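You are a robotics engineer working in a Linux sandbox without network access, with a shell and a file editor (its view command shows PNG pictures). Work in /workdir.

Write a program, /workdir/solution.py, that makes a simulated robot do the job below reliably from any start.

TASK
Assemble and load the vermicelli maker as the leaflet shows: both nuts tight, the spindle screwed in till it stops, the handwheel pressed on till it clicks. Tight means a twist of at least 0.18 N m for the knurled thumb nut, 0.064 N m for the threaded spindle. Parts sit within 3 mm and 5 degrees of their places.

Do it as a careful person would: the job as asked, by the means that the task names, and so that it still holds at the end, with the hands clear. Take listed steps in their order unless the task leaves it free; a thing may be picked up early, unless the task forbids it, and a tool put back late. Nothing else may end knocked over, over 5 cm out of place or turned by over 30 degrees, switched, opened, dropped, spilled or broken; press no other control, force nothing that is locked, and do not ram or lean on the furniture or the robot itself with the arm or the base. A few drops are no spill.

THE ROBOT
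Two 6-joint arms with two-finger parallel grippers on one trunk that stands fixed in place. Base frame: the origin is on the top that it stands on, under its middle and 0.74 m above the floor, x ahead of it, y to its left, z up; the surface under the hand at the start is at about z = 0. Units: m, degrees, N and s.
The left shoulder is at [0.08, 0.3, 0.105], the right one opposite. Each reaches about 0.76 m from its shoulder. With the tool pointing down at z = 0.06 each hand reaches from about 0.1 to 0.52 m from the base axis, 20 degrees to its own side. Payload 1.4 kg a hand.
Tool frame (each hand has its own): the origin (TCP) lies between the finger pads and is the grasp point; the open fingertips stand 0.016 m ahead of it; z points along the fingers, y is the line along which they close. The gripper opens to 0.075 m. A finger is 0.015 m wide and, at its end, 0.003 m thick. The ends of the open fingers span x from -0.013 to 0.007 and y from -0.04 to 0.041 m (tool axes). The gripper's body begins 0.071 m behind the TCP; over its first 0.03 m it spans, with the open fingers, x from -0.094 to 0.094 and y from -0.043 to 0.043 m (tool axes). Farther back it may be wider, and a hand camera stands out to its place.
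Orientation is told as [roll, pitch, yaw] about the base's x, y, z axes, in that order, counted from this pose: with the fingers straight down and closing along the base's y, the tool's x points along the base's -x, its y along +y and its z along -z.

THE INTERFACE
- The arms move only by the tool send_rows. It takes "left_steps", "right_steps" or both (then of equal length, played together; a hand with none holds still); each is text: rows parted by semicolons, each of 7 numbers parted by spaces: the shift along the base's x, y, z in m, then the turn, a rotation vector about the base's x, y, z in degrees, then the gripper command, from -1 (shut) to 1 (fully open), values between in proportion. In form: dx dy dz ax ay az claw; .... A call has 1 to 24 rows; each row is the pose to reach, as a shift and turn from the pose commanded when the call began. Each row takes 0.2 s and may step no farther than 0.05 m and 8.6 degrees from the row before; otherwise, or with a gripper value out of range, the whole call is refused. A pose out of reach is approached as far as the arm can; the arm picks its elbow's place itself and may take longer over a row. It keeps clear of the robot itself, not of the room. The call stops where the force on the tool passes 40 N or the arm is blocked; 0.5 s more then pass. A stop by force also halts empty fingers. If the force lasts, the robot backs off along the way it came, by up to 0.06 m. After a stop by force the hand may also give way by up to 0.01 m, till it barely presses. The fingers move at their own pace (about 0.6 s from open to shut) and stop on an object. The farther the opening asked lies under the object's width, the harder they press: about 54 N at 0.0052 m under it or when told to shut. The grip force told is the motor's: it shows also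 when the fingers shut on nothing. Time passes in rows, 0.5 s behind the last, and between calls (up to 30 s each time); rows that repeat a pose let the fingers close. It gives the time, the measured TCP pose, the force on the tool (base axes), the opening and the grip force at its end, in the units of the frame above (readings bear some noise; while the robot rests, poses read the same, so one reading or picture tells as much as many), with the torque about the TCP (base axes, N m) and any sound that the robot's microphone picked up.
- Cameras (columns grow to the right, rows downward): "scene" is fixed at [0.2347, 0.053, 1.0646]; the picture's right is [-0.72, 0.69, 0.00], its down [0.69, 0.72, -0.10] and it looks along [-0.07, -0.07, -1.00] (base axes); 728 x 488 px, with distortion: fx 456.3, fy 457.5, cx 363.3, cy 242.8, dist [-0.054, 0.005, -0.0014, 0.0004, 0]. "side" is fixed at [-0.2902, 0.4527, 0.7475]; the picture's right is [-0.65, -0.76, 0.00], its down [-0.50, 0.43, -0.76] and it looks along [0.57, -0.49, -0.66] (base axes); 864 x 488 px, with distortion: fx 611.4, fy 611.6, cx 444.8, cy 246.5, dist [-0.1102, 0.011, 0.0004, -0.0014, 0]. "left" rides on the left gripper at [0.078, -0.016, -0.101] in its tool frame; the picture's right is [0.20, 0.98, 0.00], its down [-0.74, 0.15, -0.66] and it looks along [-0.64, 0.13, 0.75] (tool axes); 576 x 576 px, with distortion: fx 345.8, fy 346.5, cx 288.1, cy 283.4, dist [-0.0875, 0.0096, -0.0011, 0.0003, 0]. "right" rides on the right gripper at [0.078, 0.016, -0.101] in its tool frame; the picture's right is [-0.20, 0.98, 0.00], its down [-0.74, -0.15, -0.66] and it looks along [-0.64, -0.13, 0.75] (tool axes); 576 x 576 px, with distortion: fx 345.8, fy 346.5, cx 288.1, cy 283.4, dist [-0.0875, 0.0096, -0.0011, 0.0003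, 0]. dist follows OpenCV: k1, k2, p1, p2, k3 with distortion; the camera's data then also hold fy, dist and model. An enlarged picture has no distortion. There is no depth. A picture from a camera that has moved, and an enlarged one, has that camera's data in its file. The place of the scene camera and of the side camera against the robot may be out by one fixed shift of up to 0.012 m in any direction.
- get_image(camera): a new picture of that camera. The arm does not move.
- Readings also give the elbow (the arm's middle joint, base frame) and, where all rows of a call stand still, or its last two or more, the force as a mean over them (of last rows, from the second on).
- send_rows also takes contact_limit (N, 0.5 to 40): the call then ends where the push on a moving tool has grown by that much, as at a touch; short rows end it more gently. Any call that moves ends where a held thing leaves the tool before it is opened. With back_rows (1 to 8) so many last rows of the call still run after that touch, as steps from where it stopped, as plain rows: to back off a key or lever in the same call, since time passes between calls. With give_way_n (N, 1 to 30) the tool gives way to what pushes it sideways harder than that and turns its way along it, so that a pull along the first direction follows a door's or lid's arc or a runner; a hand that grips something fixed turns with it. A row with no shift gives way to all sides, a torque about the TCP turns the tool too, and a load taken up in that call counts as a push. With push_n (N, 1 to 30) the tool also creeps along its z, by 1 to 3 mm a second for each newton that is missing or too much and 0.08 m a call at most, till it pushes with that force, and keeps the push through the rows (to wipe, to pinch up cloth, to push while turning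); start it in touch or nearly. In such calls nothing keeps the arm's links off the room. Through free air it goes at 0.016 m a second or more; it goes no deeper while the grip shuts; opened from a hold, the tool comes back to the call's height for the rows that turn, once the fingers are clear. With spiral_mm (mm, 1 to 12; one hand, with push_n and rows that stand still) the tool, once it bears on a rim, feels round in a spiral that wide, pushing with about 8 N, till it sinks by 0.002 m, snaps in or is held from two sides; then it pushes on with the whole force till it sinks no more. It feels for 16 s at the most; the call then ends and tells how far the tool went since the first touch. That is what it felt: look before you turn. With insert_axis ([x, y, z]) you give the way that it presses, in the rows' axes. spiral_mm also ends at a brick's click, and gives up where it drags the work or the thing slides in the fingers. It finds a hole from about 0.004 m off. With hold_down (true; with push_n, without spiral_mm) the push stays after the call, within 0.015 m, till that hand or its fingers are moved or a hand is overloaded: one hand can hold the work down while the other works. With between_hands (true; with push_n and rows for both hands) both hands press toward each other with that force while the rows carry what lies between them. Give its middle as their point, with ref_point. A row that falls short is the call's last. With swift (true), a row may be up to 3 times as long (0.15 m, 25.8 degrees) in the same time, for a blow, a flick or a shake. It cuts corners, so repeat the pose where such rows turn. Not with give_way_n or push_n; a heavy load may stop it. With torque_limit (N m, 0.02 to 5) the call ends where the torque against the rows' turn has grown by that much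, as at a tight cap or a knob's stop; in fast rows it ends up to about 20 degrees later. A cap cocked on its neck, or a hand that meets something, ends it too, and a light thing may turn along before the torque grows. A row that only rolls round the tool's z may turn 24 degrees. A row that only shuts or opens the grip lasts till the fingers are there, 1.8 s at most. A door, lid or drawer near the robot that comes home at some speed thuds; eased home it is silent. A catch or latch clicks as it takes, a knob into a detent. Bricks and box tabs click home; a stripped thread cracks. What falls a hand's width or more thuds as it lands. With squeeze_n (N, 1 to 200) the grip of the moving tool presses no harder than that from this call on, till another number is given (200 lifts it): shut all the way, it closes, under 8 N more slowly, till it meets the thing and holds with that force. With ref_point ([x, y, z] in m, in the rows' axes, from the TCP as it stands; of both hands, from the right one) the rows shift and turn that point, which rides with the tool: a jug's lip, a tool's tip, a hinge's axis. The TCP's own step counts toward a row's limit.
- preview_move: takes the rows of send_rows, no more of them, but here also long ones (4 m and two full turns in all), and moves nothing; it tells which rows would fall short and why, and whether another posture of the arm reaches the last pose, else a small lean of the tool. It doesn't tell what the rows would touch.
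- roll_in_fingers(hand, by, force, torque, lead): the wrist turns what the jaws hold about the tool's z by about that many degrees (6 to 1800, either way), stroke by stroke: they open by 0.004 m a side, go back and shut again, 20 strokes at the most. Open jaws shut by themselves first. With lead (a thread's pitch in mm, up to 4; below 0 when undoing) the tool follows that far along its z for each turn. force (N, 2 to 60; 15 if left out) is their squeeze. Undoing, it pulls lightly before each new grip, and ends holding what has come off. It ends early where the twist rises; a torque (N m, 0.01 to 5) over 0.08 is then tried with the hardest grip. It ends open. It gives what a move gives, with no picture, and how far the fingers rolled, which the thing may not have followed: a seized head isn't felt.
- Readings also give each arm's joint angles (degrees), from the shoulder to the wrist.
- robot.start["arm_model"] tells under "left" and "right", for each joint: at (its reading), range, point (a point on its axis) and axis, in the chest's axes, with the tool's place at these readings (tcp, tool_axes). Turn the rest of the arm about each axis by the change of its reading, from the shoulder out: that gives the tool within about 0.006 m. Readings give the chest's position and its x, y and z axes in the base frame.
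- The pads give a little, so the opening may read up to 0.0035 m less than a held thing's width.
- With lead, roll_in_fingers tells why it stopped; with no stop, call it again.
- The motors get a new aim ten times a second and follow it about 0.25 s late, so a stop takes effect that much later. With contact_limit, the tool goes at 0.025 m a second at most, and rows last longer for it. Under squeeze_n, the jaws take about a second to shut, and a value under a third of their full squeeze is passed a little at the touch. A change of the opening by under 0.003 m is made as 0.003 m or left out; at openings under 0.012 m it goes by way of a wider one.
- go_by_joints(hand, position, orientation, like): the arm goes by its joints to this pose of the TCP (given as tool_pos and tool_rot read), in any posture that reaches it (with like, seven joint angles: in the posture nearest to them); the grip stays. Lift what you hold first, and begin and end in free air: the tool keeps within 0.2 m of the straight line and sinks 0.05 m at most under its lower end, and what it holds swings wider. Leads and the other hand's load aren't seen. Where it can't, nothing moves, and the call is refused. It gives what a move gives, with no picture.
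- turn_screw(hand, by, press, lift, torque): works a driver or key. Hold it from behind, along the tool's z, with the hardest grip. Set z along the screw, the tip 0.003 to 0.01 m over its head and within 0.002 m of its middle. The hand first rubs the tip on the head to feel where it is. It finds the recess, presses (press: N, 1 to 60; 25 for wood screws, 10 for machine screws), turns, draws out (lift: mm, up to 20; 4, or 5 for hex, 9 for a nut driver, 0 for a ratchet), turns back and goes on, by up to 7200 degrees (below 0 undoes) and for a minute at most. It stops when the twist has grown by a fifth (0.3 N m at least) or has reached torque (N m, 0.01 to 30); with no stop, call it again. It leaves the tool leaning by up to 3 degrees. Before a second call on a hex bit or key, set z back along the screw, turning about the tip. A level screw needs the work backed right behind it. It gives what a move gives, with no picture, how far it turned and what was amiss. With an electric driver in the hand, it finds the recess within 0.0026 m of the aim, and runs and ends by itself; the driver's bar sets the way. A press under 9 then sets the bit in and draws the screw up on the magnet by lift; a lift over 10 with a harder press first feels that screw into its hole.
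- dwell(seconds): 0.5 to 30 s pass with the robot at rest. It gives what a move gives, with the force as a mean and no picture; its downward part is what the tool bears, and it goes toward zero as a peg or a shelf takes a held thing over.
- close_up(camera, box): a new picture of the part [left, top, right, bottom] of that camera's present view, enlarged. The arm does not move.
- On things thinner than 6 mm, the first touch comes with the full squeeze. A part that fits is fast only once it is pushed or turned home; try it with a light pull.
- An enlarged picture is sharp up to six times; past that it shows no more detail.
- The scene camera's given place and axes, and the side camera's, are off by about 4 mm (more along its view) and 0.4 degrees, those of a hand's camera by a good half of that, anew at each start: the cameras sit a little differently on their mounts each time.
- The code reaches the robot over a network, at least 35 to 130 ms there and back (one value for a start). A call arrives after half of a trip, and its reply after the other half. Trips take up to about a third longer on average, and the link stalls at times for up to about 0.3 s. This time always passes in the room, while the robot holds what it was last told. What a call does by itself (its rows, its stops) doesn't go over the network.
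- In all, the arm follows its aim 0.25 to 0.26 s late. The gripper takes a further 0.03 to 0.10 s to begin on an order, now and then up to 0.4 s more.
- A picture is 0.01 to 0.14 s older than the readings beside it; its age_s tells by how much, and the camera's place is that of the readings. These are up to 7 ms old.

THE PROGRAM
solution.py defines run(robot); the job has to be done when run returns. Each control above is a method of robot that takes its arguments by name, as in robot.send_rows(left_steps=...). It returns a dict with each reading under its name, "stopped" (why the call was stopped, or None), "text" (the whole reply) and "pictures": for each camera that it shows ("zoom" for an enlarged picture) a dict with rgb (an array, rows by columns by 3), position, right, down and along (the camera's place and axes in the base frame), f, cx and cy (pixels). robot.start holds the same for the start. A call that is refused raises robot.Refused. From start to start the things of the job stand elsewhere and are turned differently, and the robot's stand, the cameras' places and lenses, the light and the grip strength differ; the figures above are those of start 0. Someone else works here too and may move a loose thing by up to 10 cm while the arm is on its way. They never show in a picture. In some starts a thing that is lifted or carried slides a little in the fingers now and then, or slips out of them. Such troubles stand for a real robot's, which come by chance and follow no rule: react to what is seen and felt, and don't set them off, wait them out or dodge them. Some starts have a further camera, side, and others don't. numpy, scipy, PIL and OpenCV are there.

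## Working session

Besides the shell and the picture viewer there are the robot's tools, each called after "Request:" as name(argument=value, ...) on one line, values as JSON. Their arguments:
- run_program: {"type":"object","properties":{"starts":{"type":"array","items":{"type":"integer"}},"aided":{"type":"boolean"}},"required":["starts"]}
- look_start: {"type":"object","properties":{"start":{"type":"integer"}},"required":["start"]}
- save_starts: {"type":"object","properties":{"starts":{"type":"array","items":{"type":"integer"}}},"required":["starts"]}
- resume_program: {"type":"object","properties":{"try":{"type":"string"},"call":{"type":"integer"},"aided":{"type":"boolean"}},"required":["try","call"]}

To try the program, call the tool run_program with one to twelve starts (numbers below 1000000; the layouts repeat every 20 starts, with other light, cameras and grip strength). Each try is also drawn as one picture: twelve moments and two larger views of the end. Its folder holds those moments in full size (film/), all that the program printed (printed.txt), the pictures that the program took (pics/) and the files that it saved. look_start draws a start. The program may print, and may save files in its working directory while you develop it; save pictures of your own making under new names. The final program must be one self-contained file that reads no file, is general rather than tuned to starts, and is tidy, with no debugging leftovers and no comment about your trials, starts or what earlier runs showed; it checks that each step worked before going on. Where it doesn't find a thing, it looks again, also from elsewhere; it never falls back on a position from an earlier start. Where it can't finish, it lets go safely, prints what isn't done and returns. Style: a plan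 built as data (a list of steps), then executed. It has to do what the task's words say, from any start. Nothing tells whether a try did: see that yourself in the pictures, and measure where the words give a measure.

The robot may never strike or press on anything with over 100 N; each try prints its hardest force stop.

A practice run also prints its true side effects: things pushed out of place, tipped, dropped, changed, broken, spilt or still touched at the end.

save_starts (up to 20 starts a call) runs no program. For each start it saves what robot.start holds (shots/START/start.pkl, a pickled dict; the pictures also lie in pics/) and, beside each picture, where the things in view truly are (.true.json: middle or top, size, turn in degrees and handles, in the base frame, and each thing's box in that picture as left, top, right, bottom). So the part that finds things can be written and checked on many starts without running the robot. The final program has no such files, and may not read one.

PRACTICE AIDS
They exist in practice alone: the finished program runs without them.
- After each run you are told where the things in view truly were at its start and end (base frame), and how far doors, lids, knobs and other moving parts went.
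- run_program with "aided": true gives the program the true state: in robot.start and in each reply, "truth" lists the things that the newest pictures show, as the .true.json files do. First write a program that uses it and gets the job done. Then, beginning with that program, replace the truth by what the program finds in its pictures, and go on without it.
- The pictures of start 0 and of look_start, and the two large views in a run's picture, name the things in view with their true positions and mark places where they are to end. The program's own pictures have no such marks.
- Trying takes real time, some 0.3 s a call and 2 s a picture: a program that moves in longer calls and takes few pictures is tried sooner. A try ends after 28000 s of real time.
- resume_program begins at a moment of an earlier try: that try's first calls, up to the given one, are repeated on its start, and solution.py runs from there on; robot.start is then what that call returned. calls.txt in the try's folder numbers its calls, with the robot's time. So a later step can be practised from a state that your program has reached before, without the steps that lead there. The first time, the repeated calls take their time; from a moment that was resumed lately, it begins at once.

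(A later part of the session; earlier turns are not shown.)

```bash
cd /workdir/work; cat p4_view.py p5_chain.py
```

```text
# ---------------------------------------------------------------- pictures and model fitting

def camera_pose(picture):
    axes = np.array([picture["right"], picture["down"], picture["along"]], float).T
    return pose(picture["position"], Rotation.from_matrix(axes).as_matrix())


class View:
    """A picture without distortion, and where its camera stood."""

    def __init__(self, picture, place=None):
        self.T = camera_pose(picture) if place is None else place
        self.f, self.centre = float(picture["f"]), np.array([picture["cx"], picture["cy"]], float)
        self.rgb = np.ascontiguousarray(picture["rgb"], np.uint8)
        if picture.get("dist") is not None:
            lens = np.array([[self.f, 0, self.centre[0]], [0, picture.get("fy", self.f), self.centre[1]], [0, 0, 1]])
            ideal = lens.copy()
            ideal[1, 1] = self.f
            self.rgb = cv2.undistort(self.rgb, lens, np.array(picture["dist"], float), None, ideal)
        self.size = np.array(self.rgb.shape[1::-1])
        self.blurs = {}

    @property
    def eye(self):
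        return self.T[:3, 3]

    def project(self, points):
        local = apply(inv(self.T), np.atleast_2d(points))
        return self.centre + self.f * local[:, :2] / np.maximum(local[:, 2:], 1e-3), local[:, 2]

    def on_level(self, pixel, z):
        ray = self.T[:3, :3] @ np.append((np.asarray(pixel) - self.centre) / self.f, 1.0)
        return self.eye + ray * (z - self.eye[2]) / ray[2]

    def inside(self, pixels, margin=3):
        return np.all((pixels >= margin) & (pixels <= self.size - 1 - margin), axis=-1)

    def blurred(self, sigma):
        if sigma not in self.blurs:
            self.blurs[sigma] = cv2.GaussianBlur(self.rgb.astype(np.float32), (0, 0), sigma)
        return self.blurs[sigma]

    def sample(self, pixels, sigma=1.0):
        pixels = np.ascontiguousarray(pixels, np.float32)
        grid = pixels if pixels.ndim == 3 else pixels[None]
        values = cv2.remap(self.blurred(sigma), grid, None, cv2.INTER_LINEAR, borderMode=cv2.BORDER_REPLICATE)
        return values if pixels.ndim == 3 else values[0]


class Outline:
    """The visible edge points of a placed shape in one view: pixels, normals and how they move with the shape."""

    def __init__(self, shape, T, view, blockers=(), spacing=7.0):
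        eye = apply(inv(T), view.eye)
        points, ways = shape.edges(eye, max(spacing * np.linalg.norm(eye) / view.f, 0.0008))
        seen = ~shape.hides(points, eye, -0.0003)
        self.index = np.flatnonzero(seen)
        points, ways = apply(T, points[seen]), ways[seen] @ T[:3, :3].T
        pixels, depth = view.project(points)
        seen = view.inside(pixels) & (depth > 0.02)
        for other, place in blockers:
            back = inv(place)
            seen[seen] = ~other.hides(apply(back, points[seen]), apply(back, view.eye), 0.0003)
        self.index, self.points, self.pixels, depth = self.index[seen], points[seen], pixels[seen], depth[seen]
        along = view.project(self.points + 1e-4 * ways[seen])[0] - self.pixels
        along /= np.linalg.norm(along, axis=1, keepdims=True) + 1e-12
        self.normals = np.c_[-along[:, 1], along[:, 0]]
        slope = -np.sum(self.normals * (self.pixels - view.centre), axis=1)
        pull = (np.c_[view.f * self.normals, slope] / depth[:, None]) @ view.T[:3, :3].T
        self.jacobian = np.c_[pull, np.cross(self.points - T[:3, 3], pull)]
        self.view = view

    def profiles(self, reach, stride):
        """Edge strength across each point, at offsets from -reach to reach strides."""
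        steps = np.arange(-reach - 1, reach + 2) * stride
        across = self.pixels[:, None] + steps[None, :, None] * self.normals[:, None]
        along = 2.0 * stride * np.c_[self.normals[:, 1], -self.normals[:, 0]][:, None]
        colour = sum(self.view.sample(across + k * along, 0.9 * stride) for k in (-1, 0, 1)) / 3
        return np.linalg.norm(colour[:, 2:] - colour[:, :-2], axis=2)

    def match(self, reach, stride):
        """For each point the offset (pixels) to the likeliest edge, and how clear that edge is (0 to 1)."""
        strength = self.profiles(reach + 1, stride)
        before, here, after = strength[:, :-2], strength[:, 1:-1], strength[:, 2:]
        clear = np.where((here >= before) & (here > after), here ** 2 / (here ** 2 + 100.0), 0.0)
        steps = np.arange(-reach, reach + 1)
        best = np.argmax(clear * np.exp(-0.5 * (steps / (0.8 * reach)) ** 2), axis=1)
        row = np.arange(len(best))
        a, b, c = before[row, best], here[row, best], after[row, best]
        fine = np.clip(0.5 * (a - c) / np.minimum(a - 2 * b + c, -1e-6), -0.5, 0.5)
        return (steps[best] + fine) * stride, clear[row, best]

    def best_shift(self, radius):
        """The shift in pixels, within a radius, that lays the outline on the picture's edges."""
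        scale = max(radius / 20.0, 1.5)
        small = cv2.resize(self.view.rgb, None, fx=1 / scale, fy=1 / scale, interpolation=cv2.INTER_AREA)
        reach = int(np.ceil(radius / scale))
        maps = np.pad(edge_maps(small), ((0, 0), (reach + 1, reach + 1), (reach + 1, reach + 1)))
        total = np.zeros((2 * reach + 1, 2 * reach + 1), np.float32)
        cells = np.rint((self.pixels + 0.5) / scale - 0.5).astype(int) + 1
        for (u, v), k in zip(cells, direction_bins(self.normals)):
            total += maps[k, v:v + 2 * reach + 1, u:u + 2 * reach + 1]
        steps = np.arange(-reach, reach + 1)
        total *= 1 - 0.1 * (steps[:, None] ** 2 + steps ** 2) / reach ** 2
        v, u = np.unravel_index(np.argmax(total), total.shape)
        return np.array([steps[u], steps[v]]) * scale


def direction_bins(normals):
    return np.rint(np.arctan2(normals[:, 1], normals[:, 0]) / np.pi * 8).astype(int) % 8


def edge_maps(rgb):
    """For eight directions, how clearly (0 to 1) each pixel lies on an edge across that direction."""
    image = cv2.GaussianBlur(rgb.astype(np.float32), (0, 0), 0.7)
    gx, gy = cv2.Sobel(image, -1, 1, 0) / 4, cv2.Sobel(image, -1, 0, 1) / 4
    xx, xy, yy = (gx * gx).sum(axis=2), (gx * gy).sum(axis=2), (gy * gy).sum(axis=2)
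    maps = []
    for t in np.arange(8) * np.pi / 8:
        power = np.cos(t) ** 2 * xx + 2 * np.cos(t) * np.sin(t) * xy + np.sin(t) ** 2 * yy
        maps.append(power / (xx + yy + 200.0) * (power / (xx + yy + 1e-3)) ** 3)
    return np.array(maps, np.float32)


def stiffness(shift, turn, axes=None):
    """A prior on a pose from its spreads (m, degrees; one number or three along the given axes)."""
    axes = np.eye(3) if axes is None else axes[:3, :3]
    out = np.zeros((6, 6))
    out[:3, :3] = axes @ np.diag(np.ones(3) / np.square(shift)) @ axes.T
    out[3:, 3:] = axes @ np.diag(np.ones(3) / np.square(np.radians(turn))) @ axes.T
    return out


class Fit:
    """A fitted pose, with the share of the outline that lies on edges and the information that the fit holds."""

    def __init__(self, T, score, count, information):
        self.T, self.score, self.count, self.information = T, score, count, information
        self.evidence = count * (score - 0.35)


def fit(shape, guess, views, prior, blockers=(), search=0.0, coarse=3):
    """Lay a shape on the edges in the views, starting from a guess that may be off by search (m) across the view."""
    T = guess.copy()
    if search:
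        first = Outline(shape, T, views[0], blockers)
        if len(first.pixels) >= 10:
            depth = np.median(views[0].project(first.points)[1])
            shift = first.best_shift(search * views[0].f / depth) * depth / views[0].f
            T = shifted(T, views[0].T[:3, :2] @ shift)
    information, score, count = np.zeros((6, 6)), 0.0, 0
    for stride in [s for s in (4.0, 3.0, 2.0) if s <= coarse for _ in range(3)] + [1.0] * 4:
        outlines = [o for o in (Outline(shape, T, view, blockers) for view in views) if len(o.pixels)]
        count = sum(len(o.pixels) for o in outlines)
        if count < 10:
            return Fit(guess, 0.0, count, np.zeros((6, 6)))
        offset, clear = np.hstack([o.match(4, stride) for o in outlines])
        J = np.vstack([o.jacobian for o in outlines])
        away = np.r_[T[:3, 3] - guess[:3, 3], np.radians(rotvec(T[:3, :3] @ guess[:3, :3].T))]
        step = np.zeros(6)
        for width in (3.0, 2.0, 1.2, 1.0):
            weight = clear / (1 + ((offset - J @ step) / (width * stride)) ** 2) ** 2 / (2.0 * stride) ** 2
            information = J.T @ (weight[:, None] * J)
            step = np.linalg.solve(information + prior, J.T @ (weight * offset) - prior @ away)
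        T = turned(shifted(T, step[:3]), np.degrees(step[3:]))
        score = float(np.mean(clear * np.exp(-0.5 * ((offset - J @ step) / 1.3) ** 2)))
    return Fit(T, score, count, information)


def fit_in_depth(shape, guess, views, prior, blockers, eye, depths):
    """The best of several fits that begin nearer to and farther from an eye."""
    ray = unit(guess[:3, 3] - eye)
    rough = max((fit(shape, shifted(guess, depth * ray), views, prior, blockers) for depth in depths), key=lambda f: f.score)
    return fit(shape, rough.T, views, prior, blockers, coarse=2)


# ---------------------------------------------------------------- arm kinematics

class Chain:
    """The six joints of one arm (degrees), from the model that the robot tells at the start."""

    JOINTS = [0, 1, 3, 4, 5, 6]
    STIFFNESS = np.array([80.0, 80.0, 80.0, 10.0, 10.0, 10.0])

    def __init__(self, start, side):
        model = start["arm_model"][side]
        chest = pose(start["chest position"], np.array(start["chest axes"], float).T)
        self.rest = np.array(model["at"], float)[self.JOINTS]
        self.low, self.high = np.array(model["range"], float)[self.JOINTS].T
        self.points = apply(chest, np.array(model["point"])[self.JOINTS])
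        self.axes = np.array([chest[:3, :3] @ unit(model["axis"][j]) for j in self.JOINTS])
        self.tool = chest @ pose(model["tcp"], Rotation.from_matrix(np.array(model["tool_axes"]).T).as_matrix())
        self.base = self.points[0]

    def links(self, q):
        """The tool's pose, and each joint's point and axis."""
        R, t, points, axes = np.eye(3), np.zeros(3), [], []
        for point, axis, turn in zip(self.points, self.axes, q - self.rest):
            points.append(R @ point + t)
            axes.append(R @ axis)
            R = R @ rot(axis * turn)
            t = points[-1] - R @ point
        return pose(t, R) @ self.tool, np.array(points), np.array(axes)

    def forward(self, q):
        return self.links(q)[0]

    def jacobian(self, q):
        """The tool's pose, and its shift (m) and turn (degrees) per degree of each joint."""
        T, points, axes = self.links(q)
        return T, np.r_[np.radians(np.cross(axes, T[:3, 3] - points)).T, axes.T]

    def bearing(self, q, point, force, torque=(0, 0, 0)):
        """The aim that makes the soft joints, held at q, exert a force at a point and a torque."""
        _, points, axes = self.links(q)
        return q + np.degrees(np.sum((np.cross(point - points, force) + torque) * axes, axis=1) / self.STIFFNESS)

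    def solve(self, T, seed=None):
        """Joint angles for a tool pose, and whether they reach it."""
        if seed is None:
            wrist = apply(T, [-0.044, 0, -0.17]) - self.base
            seed = np.array([np.degrees(np.arctan2(wrist[1], wrist[0])) * np.sign(self.axes[0][2]), 10, 90, 60, 90, 0])
        q = np.array(seed, float)
        scale = np.array([300.0] * 3 + [1.0] * 3)
        for _ in range(25):
            now, J = self.jacobian(q)
            miss = scale * difference(T, now)
            if np.abs(miss).max() < 0.003:
                return q, True
            J = scale[:, None] * J
            step = np.linalg.solve(J.T @ J + 1e-3 * np.eye(6), J.T @ miss)
            q += step * min(1.0, 30 / np.abs(step).max())
        return q, False

    def margin(self, q):
        """How far (degrees) the joints stay from their ends, the elbow from its extremes and the wrist from the first axis."""
        return float(min((q - self.low).min(), (self.high - q).min(), q[2] - 25, 155 - q[2], q[1] + q[2] / 2 + 1))

    def loads(self, q):
        """Roughly the torque (N m) that the arm's weight puts on each joint."""
        T, points, axes = self.links(q)
        centres = np.array([points[1], (points[1] + points[2]) / 2, (points[2] + points[3]) / 2, points[3], points[4],
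                            apply(T, [-0.04, 0, -0.11])])
        weights = 9.8 * np.array([0.0, 1.3, 1.0, 0.45, 0.4, 0.8])
        levers = np.array([weights[j:] @ (centres[j:] - points[j]) for j in range(6)])
        return np.sum(np.cross(levers, -UP) * axes, axis=1)


class Errors:
    """How the true tool differs from the read one: joint offsets, flex, play, the tool's seat and the arm's foot."""

    SPREAD = np.r_[[2.5] * 6, 0.01, 0.15, 0.3, 0.6, 0.6, 0.01, 0.01, 0.01, 0.01, 0.3, 0.3, 0.01,
                   [1.5] * 3, [0.4] * 3, 8.0, 8.0, 2.0, 0.5, 0.5, 0.5]

    def __init__(self, chain, values=None):
        self.chain = chain
        self.values = np.zeros(30) if values is None else values
        self.offset, self.flex, self.play, seat, foot = self.values.reshape(5, 6)
        self.seat = pose(seat[:3] / 1000, rot(seat[3:]))
        self.foot = turned(pose(foot[:3] / 1000), foot[3:], chain.base)

    def bend(self, loads):
        return self.offset + self.flex * loads + self.play * np.tanh(loads / 0.15)

    def true(self, q, loads=None):
        bend = self.bend(self.chain.loads(q) if loads is None else loads)
        return self.foot @ self.chain.forward(q + bend) @ self.seat

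    def joints(self, T, seed=None):
        """The joint readings at which the tool truly has this pose, and their distance from the joints' ends."""
        bent, found = self.chain.solve(inv(self.foot) @ T @ inv(self.seat), seed)
        if not found:
            return bent, -90.0
        q = bent - self.bend(self.chain.loads(bent - self.offset))
        return q, self.chain.margin(q)

    def fitted(self, sightings):
        """The errors that best explain pairs of joint readings and true tool poses."""
        loads = [self.chain.loads(q) for q, _ in sightings]
        scale = np.array([1400.0] * 3 + [5.0] * 3)

        def misses(values):
            errors = Errors(self.chain, values)
            return np.concatenate([scale * difference(T, errors.true(q, load)) for (q, T), load in zip(sightings, loads)]
                                  + [values / self.SPREAD])

        return Errors(self.chain, least_squares(misses, self.values, loss="soft_l1", max_nfev=20).x)
```

```bash
cd /workdir/work; cat p6_arm.py p7_cell.py
```

```text
# ---------------------------------------------------------------- cameras and arms

class Trouble(Exception):
    """Something did not work out; the step may be tried again."""


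class Eye:
    """One camera: T is where it is believed to be, stand where it last saw the stand."""

    def __init__(self, robot, name):
        picture = robot.start["pictures"][name]
        self.robot, self.name, self.first = robot, name, View(picture)
        self.T, self.stand = self.first.T, None
        self.radial = np.zeros(2) if picture.get("dist") is None else np.array(picture["dist"][:2])

    def whole(self):
        return View(self.robot.get_image(camera=self.name)["pictures"][self.name], self.T)

    def pixels(self, points):
        """Where points are in the camera's plain picture."""
        local = apply(inv(self.T), points)
        flat = np.clip(local[:, :2] / np.maximum(local[:, 2:], 0.02), -1.3, 1.3)
        r2 = np.sum(flat ** 2, axis=1, keepdims=True)
        return self.first.centre + self.first.f * flat * (1 + self.radial[0] * r2 + self.radial[1] * r2 ** 2)

    def enlarged(self, low, high):
        size = self.first.size
        low, high = np.clip(low, 0, size), np.clip(high, 0, size)
        span = size * max(((high - low) / size).max(), 1 / 6)
        low = np.clip((low + high - span) / 2, 0, size - span)
        box = [int(v) for v in (*low, *(low + span))]
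        return View(self.robot.close_up(camera=self.name, box=box)["pictures"]["zoom"], self.T)

    def zoom(self, points):
        """An enlarged picture that covers the points, as far as the camera sees them."""
        pixels = self.pixels(points)
        return self.enlarged(pixels.min(axis=0), pixels.max(axis=0))

    def tiles(self, points):
        """Enlarged pictures of those ninths of the view that hold any of the points."""
        ninth = self.first.size / 3
        cells = {tuple(cell) for cell in (self.pixels(points) // ninth).astype(int) if 0 <= cell.min() and cell.max() < 3}
        return [self.enlarged((np.array(cell) - 0.1) * ninth, (np.array(cell) + 1.1) * ninth) for cell in sorted(cells)]


def around(centre, reach):
    """Points on a ball."""
    ways = box_corners((-1, -1, -1), (1, 1, 1)) / np.sqrt(3)
    return centre + reach * np.vstack([ways, np.eye(3), -np.eye(3)])


class Arm:
    """One arm. Its methods take and give true poses; the path is laid out in joint readings."""

    STICTION = np.array([0.4, 0.5, -0.5, 0.7, 0.6, 0.5])
    ROOMY = 0.028

    def __init__(self, cell, side):
        self.cell, self.side, self.mirror = cell, side, 1 if side == "right" else -1
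        self.chain = Chain(cell.robot.start, side)
        self.errors = Errors(self.chain)
        self.eye = Eye(cell.robot, side)
        self.load, self.held, self.opening = None, None, FULL_OPENING
        self.mount, self.barred = np.eye(4), []
        self.update(cell.robot.start)
        self.aim = self.q
        self.calibrate_mount()
        self.update(cell.robot.start)

    def update(self, reading):
        angles = Rotation.from_euler("xyz", reading[self.side + "_tool_rot"], degrees=True)
        self.read = pose(reading[self.side + "_tool_pos"], angles.as_matrix() @ TOOL_DOWN)
        self.q = self.chain.solve(self.read, np.array(reading[self.side + "_joint angles"])[Chain.JOINTS])[0]
        self.T = self.errors.true(self.q)
        self.eye.T = self.T @ self.mount
        self.gap = float(reading[self.side + "_finger_gap"])
        self.reading = reading

    def calibrate_mount(self):
        """Find where the camera truly sits from its view of the open fingertips."""
        view = self.eye.first
        self.mount = view.T = inv(self.read) @ view.T
        found = fit(fingertip_edges(), np.eye(4), [view], stiffness(0.003, 0.2), search=0.006)
        if found.score > 0.5 and self.gap > FULL_OPENING - 0.001:
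            self.mount = inv(found.T) @ self.mount

    # ------------------------------------------------ the space that it takes up

    def body(self, q=None, with_camera=True):
        """Hand and links as placed shapes."""
        q = self.q if q is None else q
        joints = self.chain.links(q)[1]
        links = [(Shape().tube(-30, 1000 * np.linalg.norm(b - a) + 30, 38), upright(a, b - a))
                 for a, b in zip(joints[1:4], joints[2:5])]
        return [(hand_shape(round(self.gap * 1000), self.mirror, with_camera), self.errors.true(q))] + links

    def distances(self, q, obstacles, gap=None, spacing=10, loaded=True):
        """How far the points of hand, forearm and load are from the obstacles; fingertips may come nearer."""
        T, joints = self.errors.true(q), self.chain.links(q)[1]
        hand = hand_skin(round((self.gap if gap is None else gap) * 1000), self.mirror, spacing)
        links = np.vstack([np.linspace(joints[2], joints[3], 10), np.linspace(joints[3], joints[4], 4)])
        links = (links[:, None] + around(0, 0.04)).reshape(-1, 3)
        points, allowance = [apply(T, hand), links], [fingertip_allowance(hand), np.zeros(len(links))]
        if loaded and self.load:
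            points.append(apply(T @ self.held, self.load.shape.edges(UP, 0.008)[0]))
            allowance.append(np.full(len(points[-1]), 0.003))
        spread = apply(T, hand_skin(75, self.mirror, spacing))
        own = np.minimum(from_segment(spread, joints[1], joints[2]) - 0.044,
                         from_segment(spread, joints[0] - 0.06 * UP, joints[0] + 0.02 * UP) - 0.058).clip(None, FAR)
        own -= FAR * any(np.abs(q - barred).max() < 5 for barred in self.barred)
        return np.concatenate([obstacles.distance(np.vstack(points)) + np.concatenate(allowance), own])

    def clearance(self, q, obstacles, **how):
        return float(self.distances(q, obstacles, **how).min())

    def reach(self, T, seed=None):
        """Joint readings for a true pose, or None."""
        q, margin = self.errors.joints(T, seed)
        return q if margin > 3.0 else None

    def reach_all(self, poses):
        """Joint readings for each of some neighbouring poses, or None."""
        joints = []
        for T in poses:
            joints.append(self.reach(T, joints[0] if joints else None))
            if joints[-1] is None:
                return None
        return joints

    # ------------------------------------------------ paths

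    def paced(self, corners, pace):
        """Rows along a joint path; pace is the share of the greatest step, for all or for each leg."""
        rows = []
        for a, b, share in zip(corners, corners[1:], np.broadcast_to(pace, len(corners) - 1)):
            poses = [self.chain.forward(q) for q in np.linspace(a, b, 7)]
            steps = np.array([difference(n, m) for m, n in zip(poses, poses[1:])])
            need = 6 * max(np.linalg.norm(steps[:, :3], axis=1).max() / 0.04, np.linalg.norm(steps[:, 3:], axis=1).max() / 7.5)
            rows += list(np.linspace(a, b, int(need / share) + 2)[1:])
        return rows

    def line(self, goal, count=None, start=None):
        """Joint readings along the straight way to a true pose."""
        path = [self.aim if start is None else start]
        origin = self.errors.true(path[0])
        step = difference(goal, origin)
        count = count or int(max(np.linalg.norm(step[:3]) / 0.01, np.linalg.norm(step[3:]) / 4)) + 1
        for k in range(1, count + 1):
            q, margin = self.errors.joints(between(origin, goal, k / count), path[-1])
            if margin < 1.5:
                raise Trouble(f"the {self.side} hand can't reach that far")
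            path.append(q)
        return path[1:]

    def way_out(self, q, obstacles):
        """Short steps from a tight spot into free room."""
        path = [q]
        ways = [unit([np.cos(t), np.sin(t), 0.3]) for t in np.arange(8) * np.pi / 4] + [UP]
        while len(path) < 20 and self.clearance(path[-1], obstacles) < self.ROOMY:
            T = self.errors.true(path[-1])
            outward = np.cross(unit(np.append((T[:3, 3] - self.chain.base)[:2], 0)), UP)
            options = [self.errors.joints(turned(shifted(T, 0.012 * way), lean * outward), path[-1])
                       for way in ways for lean in (0, 3)]
            options = [n for n, margin in options if margin > min(3.0, self.chain.margin(path[-1]))]
            if not options:
                break
            path.append(min(options, key=lambda n: np.exp(-self.distances(n, obstacles) / 0.006).sum()))
        return path

    def route(self, goal, obstacles):
        """Rows that lead to the goal's joint readings, clear of the obstacles."""
        out, back = self.way_out(self.aim, obstacles), self.way_out(goal, obstacles)[::-1]
        need = min(0.02, self.clearance(out[-1], obstacles) - 0.002, self.clearance(back[0], obstacles) - 0.002)
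        lift, random = np.array([0, -10, 0, 3, 0, 0]), np.random.default_rng(0)
        middle = (out[-1] + back[0]) / 2
        detours = [[]] + [via for k in (1, 2, 3) for via in ([middle + k * lift], [out[-1] + k * lift, back[0] + k * lift])]
        detours += [[end + 2 * lift + random.normal(0, 12, 6) for end in (out[-1], back[0])] for _ in range(150)]
        for via in detours:
            corners = [out[-1], *via, back[0]]
            if all(self.chain.margin(q) > 3 for q in via) and all(
                    self.clearance(q, obstacles) > need for q in self.paced(corners, 0.5)):
                pace = [0.45] * (len(out) - 1) + [0.55 if self.load else 0.8] * (len(via) + 1) + [0.45] * (len(back) - 1)
                return self.paced(out + via + back, pace)
        raise Trouble(f"no free way for the {self.side} arm")

    # ------------------------------------------------ moving

    def play(self, path, openings, options):
        origin = self.chain.forward(self.aim)
        rows = [[*difference(self.chain.forward(q), origin), 2 * opening / FULL_OPENING - 1] for q, opening in zip(path, openings)]
        text = ";".join(" ".join(f"{value:.5f}" for value in row) for row in rows)
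        try:
            reply = self.cell.note(self.cell.robot.send_rows(**{self.side + "_steps": text}, **options))
        except self.cell.robot.Refused as refusal:
            raise Trouble(f"the robot refused a move: {refusal}")
        self.aim, self.opening = path[-1], openings[-1]
        if reply["stopped"] or "out of reach" in reply["text"]:
            row = re.search(r"row (\d+)", reply["text"])
            if "left the tool" in reply["text"]:
                self.load = None
            elif row:
                self.barred.append(path[min(int(row[1]), len(path)) - 1])
            self.aim = self.q
            raise Trouble(f"the {self.side} arm was stopped: {reply['stopped'] or 'out of reach'}")

    def follow(self, path, openings=None, **options):
        """Play rows of joint readings."""
        if not options.get("swift"):
            path = self.paced([self.aim, *path], 1.08)
        openings = [self.opening] * len(path) if openings is None else openings
        for first in range(0, len(path), 24):
            self.play(path[first:first + 24], openings[first:first + 24], options)

    def travel(self, goal):
        if goal is None:
            raise Trouble(f"the {self.side} hand can't get there")
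        if np.abs(goal - self.aim).max() > 0.5:
            self.follow(self.route(goal, self.cell.obstacles(self)))

    def glide(self, goal):
        self.follow(self.line(goal))

    def trembling(self, path, first, last):
        """The path with a small to and fro in every joint, which keeps the joints from sticking."""
        sizes = np.linspace(first, last, len(path))
        return [q + self.STICTION * size * (-1) ** k for k, (q, size) in enumerate(zip(path, sizes))] + [path[-1]]

    def ease(self, path, size=1.4):
        """Follow a short path slowly and come to rest at its end."""
        self.follow(self.trembling(path, size, size)[:-1] + self.trembling([path[-1]] * 7, size, 0.6)[len(path) % 2:])

    def pressing(self, path, force):
        """The path with aims that make the held part's foot, or the fingertips, press down with a force."""
        foot = self.held[:3, 3] if self.load else PAD
        return [self.chain.bearing(q, apply(self.chain.forward(q), foot), -f * UP)
                for q, f in zip(path, np.broadcast_to(force, len(path)))]

    def settle(self, goal, within=0.001):
        """Come to rest on a true pose in free air."""
        for _ in range(3):
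            way = self.line(goal)
            self.follow(way + self.trembling([way[-1]] * 16, 1.9, 0.6))
            self.aim = self.aim + 0.7 * (self.q - self.aim)
            if np.linalg.norm(self.T[:3, 3] - goal[:3, 3]) < within:
                break

    def back_off(self):
        """Relax and leave a tight spot."""
        self.follow(self.paced([self.aim] + self.way_out(self.q, self.cell.obstacles(self)), 0.3))

    def grip(self, opening, **options):
        self.follow([self.aim] * 2, openings=[opening] * 2, **options)


# ---------------------------------------------------------------- the workplace

class Thing:
    def __init__(self, name, shape, T):
        self.name, self.shape, self.T = name, shape, T
        self.kind, self.score, self.eye = name.split()[-1], 0.0, None

    @property
    def middle(self):
        return apply(self.T, self.shape.middle)

    @property
    def radius(self):
        return float(np.max(self.shape.high - self.shape.low) / 2 * 1.2)


class Cell:
    """The robot and what is known of the things round it. Mounted parts are placed in the stand's frame."""

    def __init__(self, robot):
        self.robot, self.clicks, self.last_arm = robot, 0, None
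        self.arms = [Arm(self, "left"), Arm(self, "right")]
        self.scene = Eye(robot, "scene")
        self.stand, self.mounted, self.loose, self.fixed = None, {}, {}, {}
        self.fixed["table"] = Thing("table", Shape().block((-900, -900, -100), (1200, 900, 0), edges=False), np.eye(4))
        self.fixed["mast"] = Thing("mast", Shape().tube(0, 600, 50), np.eye(4))
        for arm in self.arms:
            plate = Shape().block((-38, -102, 0), (38, 102, 10), edges=False)
            self.fixed[arm.side + " plate"] = Thing("plate", plate, pose([*arm.chain.base[:2], 0]))

    def note(self, reading):
        self.clicks += bool(re.search("heard:.*(click|snap)", reading["text"]))
        for arm in self.arms:
            arm.update(reading)
        return reading

    def other(self, arm):
        return self.arms[arm is self.arms[0]]

    def assembly(self, without=()):
        parts = [(part.shape, part.T) for part in self.mounted.values() if part not in without]
        return Group([(SHAPES["stand"], np.eye(4))] + parts)

    def lying(self, kind):
        return [part for part in self.loose.values() if part.kind == kind]

    def things(self, without=(), with_cloth=True):
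        placed = [(t.shape, t.T) for t in (*self.fixed.values(), *self.loose.values())
                  if t not in without and (with_cloth or t.kind not in ("cloth", "table", "wall"))]
        return placed + ([] if self.stand is None else [(self.assembly(without), self.stand)])

    def obstacles(self, arm, without=(), with_arm=True):
        other = self.other(arm)
        load = [(other.load.shape, other.T @ other.held)] if other.load else []
        return Group(self.things(without) + (other.body() + load if with_arm else []))

    def hands(self, eye, without=None):
        """What of the robot and its loads can hide things from a camera."""
        loads = [(arm.load.shape, arm.T @ arm.held) for arm in self.arms if arm.load and arm.load is not without]
        return loads + [piece for arm in self.arms for piece in arm.body(with_camera=arm.eye is not eye)]

    def supports(self):
        """What parts may lie on."""
        level = [(t.shape, t.T) for t in self.fixed.values() if t.kind in ("table", "board", "rack", "plate")]
        return Group(level + [(SHAPES["stand"], self.stand)])

    def add_loose(self, part):
        part.name = next(name for k in itertools.count() if (name := f"{k} {part.kind}") not in self.loose)
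        self.loose[part.name] = part

    def free_spots(self, arm):
        """Level places with room round them, within an arm's easy reach; the best first."""
        everything, supports, spots = self.obstacles(arm, with_arm=False), self.supports(), []
        disk = np.array([r * rot([0, 0, yaw])[:, 0] for yaw in range(0, 360, 30) for r in (0.02, 0.04)])
        for x, y in itertools.product(np.arange(0.18, 0.5, 0.02), np.arange(-0.2, 0.21, 0.02)):
            at = np.array([x, arm.chain.base[1] + y, 0.03])
            floors = at[2] - supports.distance(at + disk)
            if np.ptp(floors) < 0.001 and everything.distance(at + disk).min() > 0.018:
                room = np.mean(everything.distance(at + 2.5 * disk) > 0.018)
                spots.append((room - 2 * abs(np.linalg.norm((at - arm.chain.base)[:2]) - 0.3), np.append(at[:2], floors[0])))
        best = []
        for _, spot in sorted(spots, key=lambda s: -s[0]):
            if all(np.linalg.norm(spot - other) > 0.07 for other in best):
                best.append(spot)
        return best[:4]

    def tuck(self, arm):
        """Fold the arm away, out of the scene camera's view of the work."""
        arm.travel(np.array([-25.0 if arm.side == "left" else -45.0, -50, 110, 70, 90, 0]))

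    # ------------------------------------------------ looking

    def viewpoints(self, arm, target, distances, elevations, swings=range(-75, 76, 15)):
        """Reachable joint readings from which the arm's camera has the target in clear view."""
        home = heading(arm.chain.base - target)
        glances = [(12, 0), (24, 0), (20, 22), (20, -22), (34, 0)]
        for distance, elevation, side, (below, past) in itertools.product(distances, elevations, swings, glances):
            camera = target + distance * (rot([0, 0, home + side]) @ rot([0, -elevation, 0]))[:, 0]
            R = leaning(home + side + past + 180, 90 - elevation - below)
            q = arm.reach(pose(camera - R @ arm.mount[:3, 3], R))
            if q is not None:
                yield q, camera

    def see_stand(self, eye, views, search=0.0, loose=(0.004, 0.5, 2.0)):
        """Fit the assembly in a camera's pictures, from where it was seen last."""
        shift, lean, turn = loose
        prior = stiffness(shift, (lean, lean, turn))
        blockers = self.hands(eye) + [(t.shape, t.T) for t in self.loose.values()]
        guess = self.stand if eye.stand is None else eye.stand
        found = fit(self.assembly(), guess, views, prior, blockers, search)
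        if search:
            found = fit(self.assembly(), found.T, views, prior, blockers, coarse=2)
        return found

    def stand_corners(self):
        height = max([0.165] + [corners_of(p.shape, p.T)[:, 2].max() for p in self.mounted.values()])
        return apply(self.stand, np.vstack([box_corners((-0.07, -0.095, 0), (0.07, 0.095, 0.01)),
                                            box_corners((-0.02, -0.08, 0.1), (0.02, 0.08, height + 0.01))]))

    def calibrate(self, arm):
        """Learn the arm's errors from its camera's views of the stand."""
        sightings, target = [], apply(self.stand, [0, 0, 0.07])
        for distance, elevation, side in ((0.33, 40, 0), (0.28, 50, -45), (0.24, 55, 0), (0.28, 50, 45), (0.3, 25, 45),
                                          (0.24, 35, 10), (0.3, 25, -40)):
            obstacles = self.obstacles(arm)
            options = self.viewpoints(arm, target, [distance], [elevation, elevation - 8], [side, 0.7 * side, 0.4 * side])
            q = next((q for q, _ in options if arm.clearance(q, obstacles) > 0.03), None)
            if q is None:
                continue
            arm.travel(q)
            arm.eye.stand = None
            rough = len(sightings) < 2
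            view = arm.eye.whole() if rough else arm.eye.zoom(self.stand_corners())
            found = self.see_stand(arm.eye, [view], 0.045 if rough else 0.012, (0.02, 4.0, 4.0))
            if found.score > 0.5:
                sightings.append((arm.q, self.stand @ inv(found.T) @ arm.T))
                arm.errors = arm.errors.fitted(sightings)
                arm.update(arm.reading)
        arm.eye.stand = None
        if len(sightings) < 3:
            raise Trouble(f"the {arm.side} camera did not see the stand")
```

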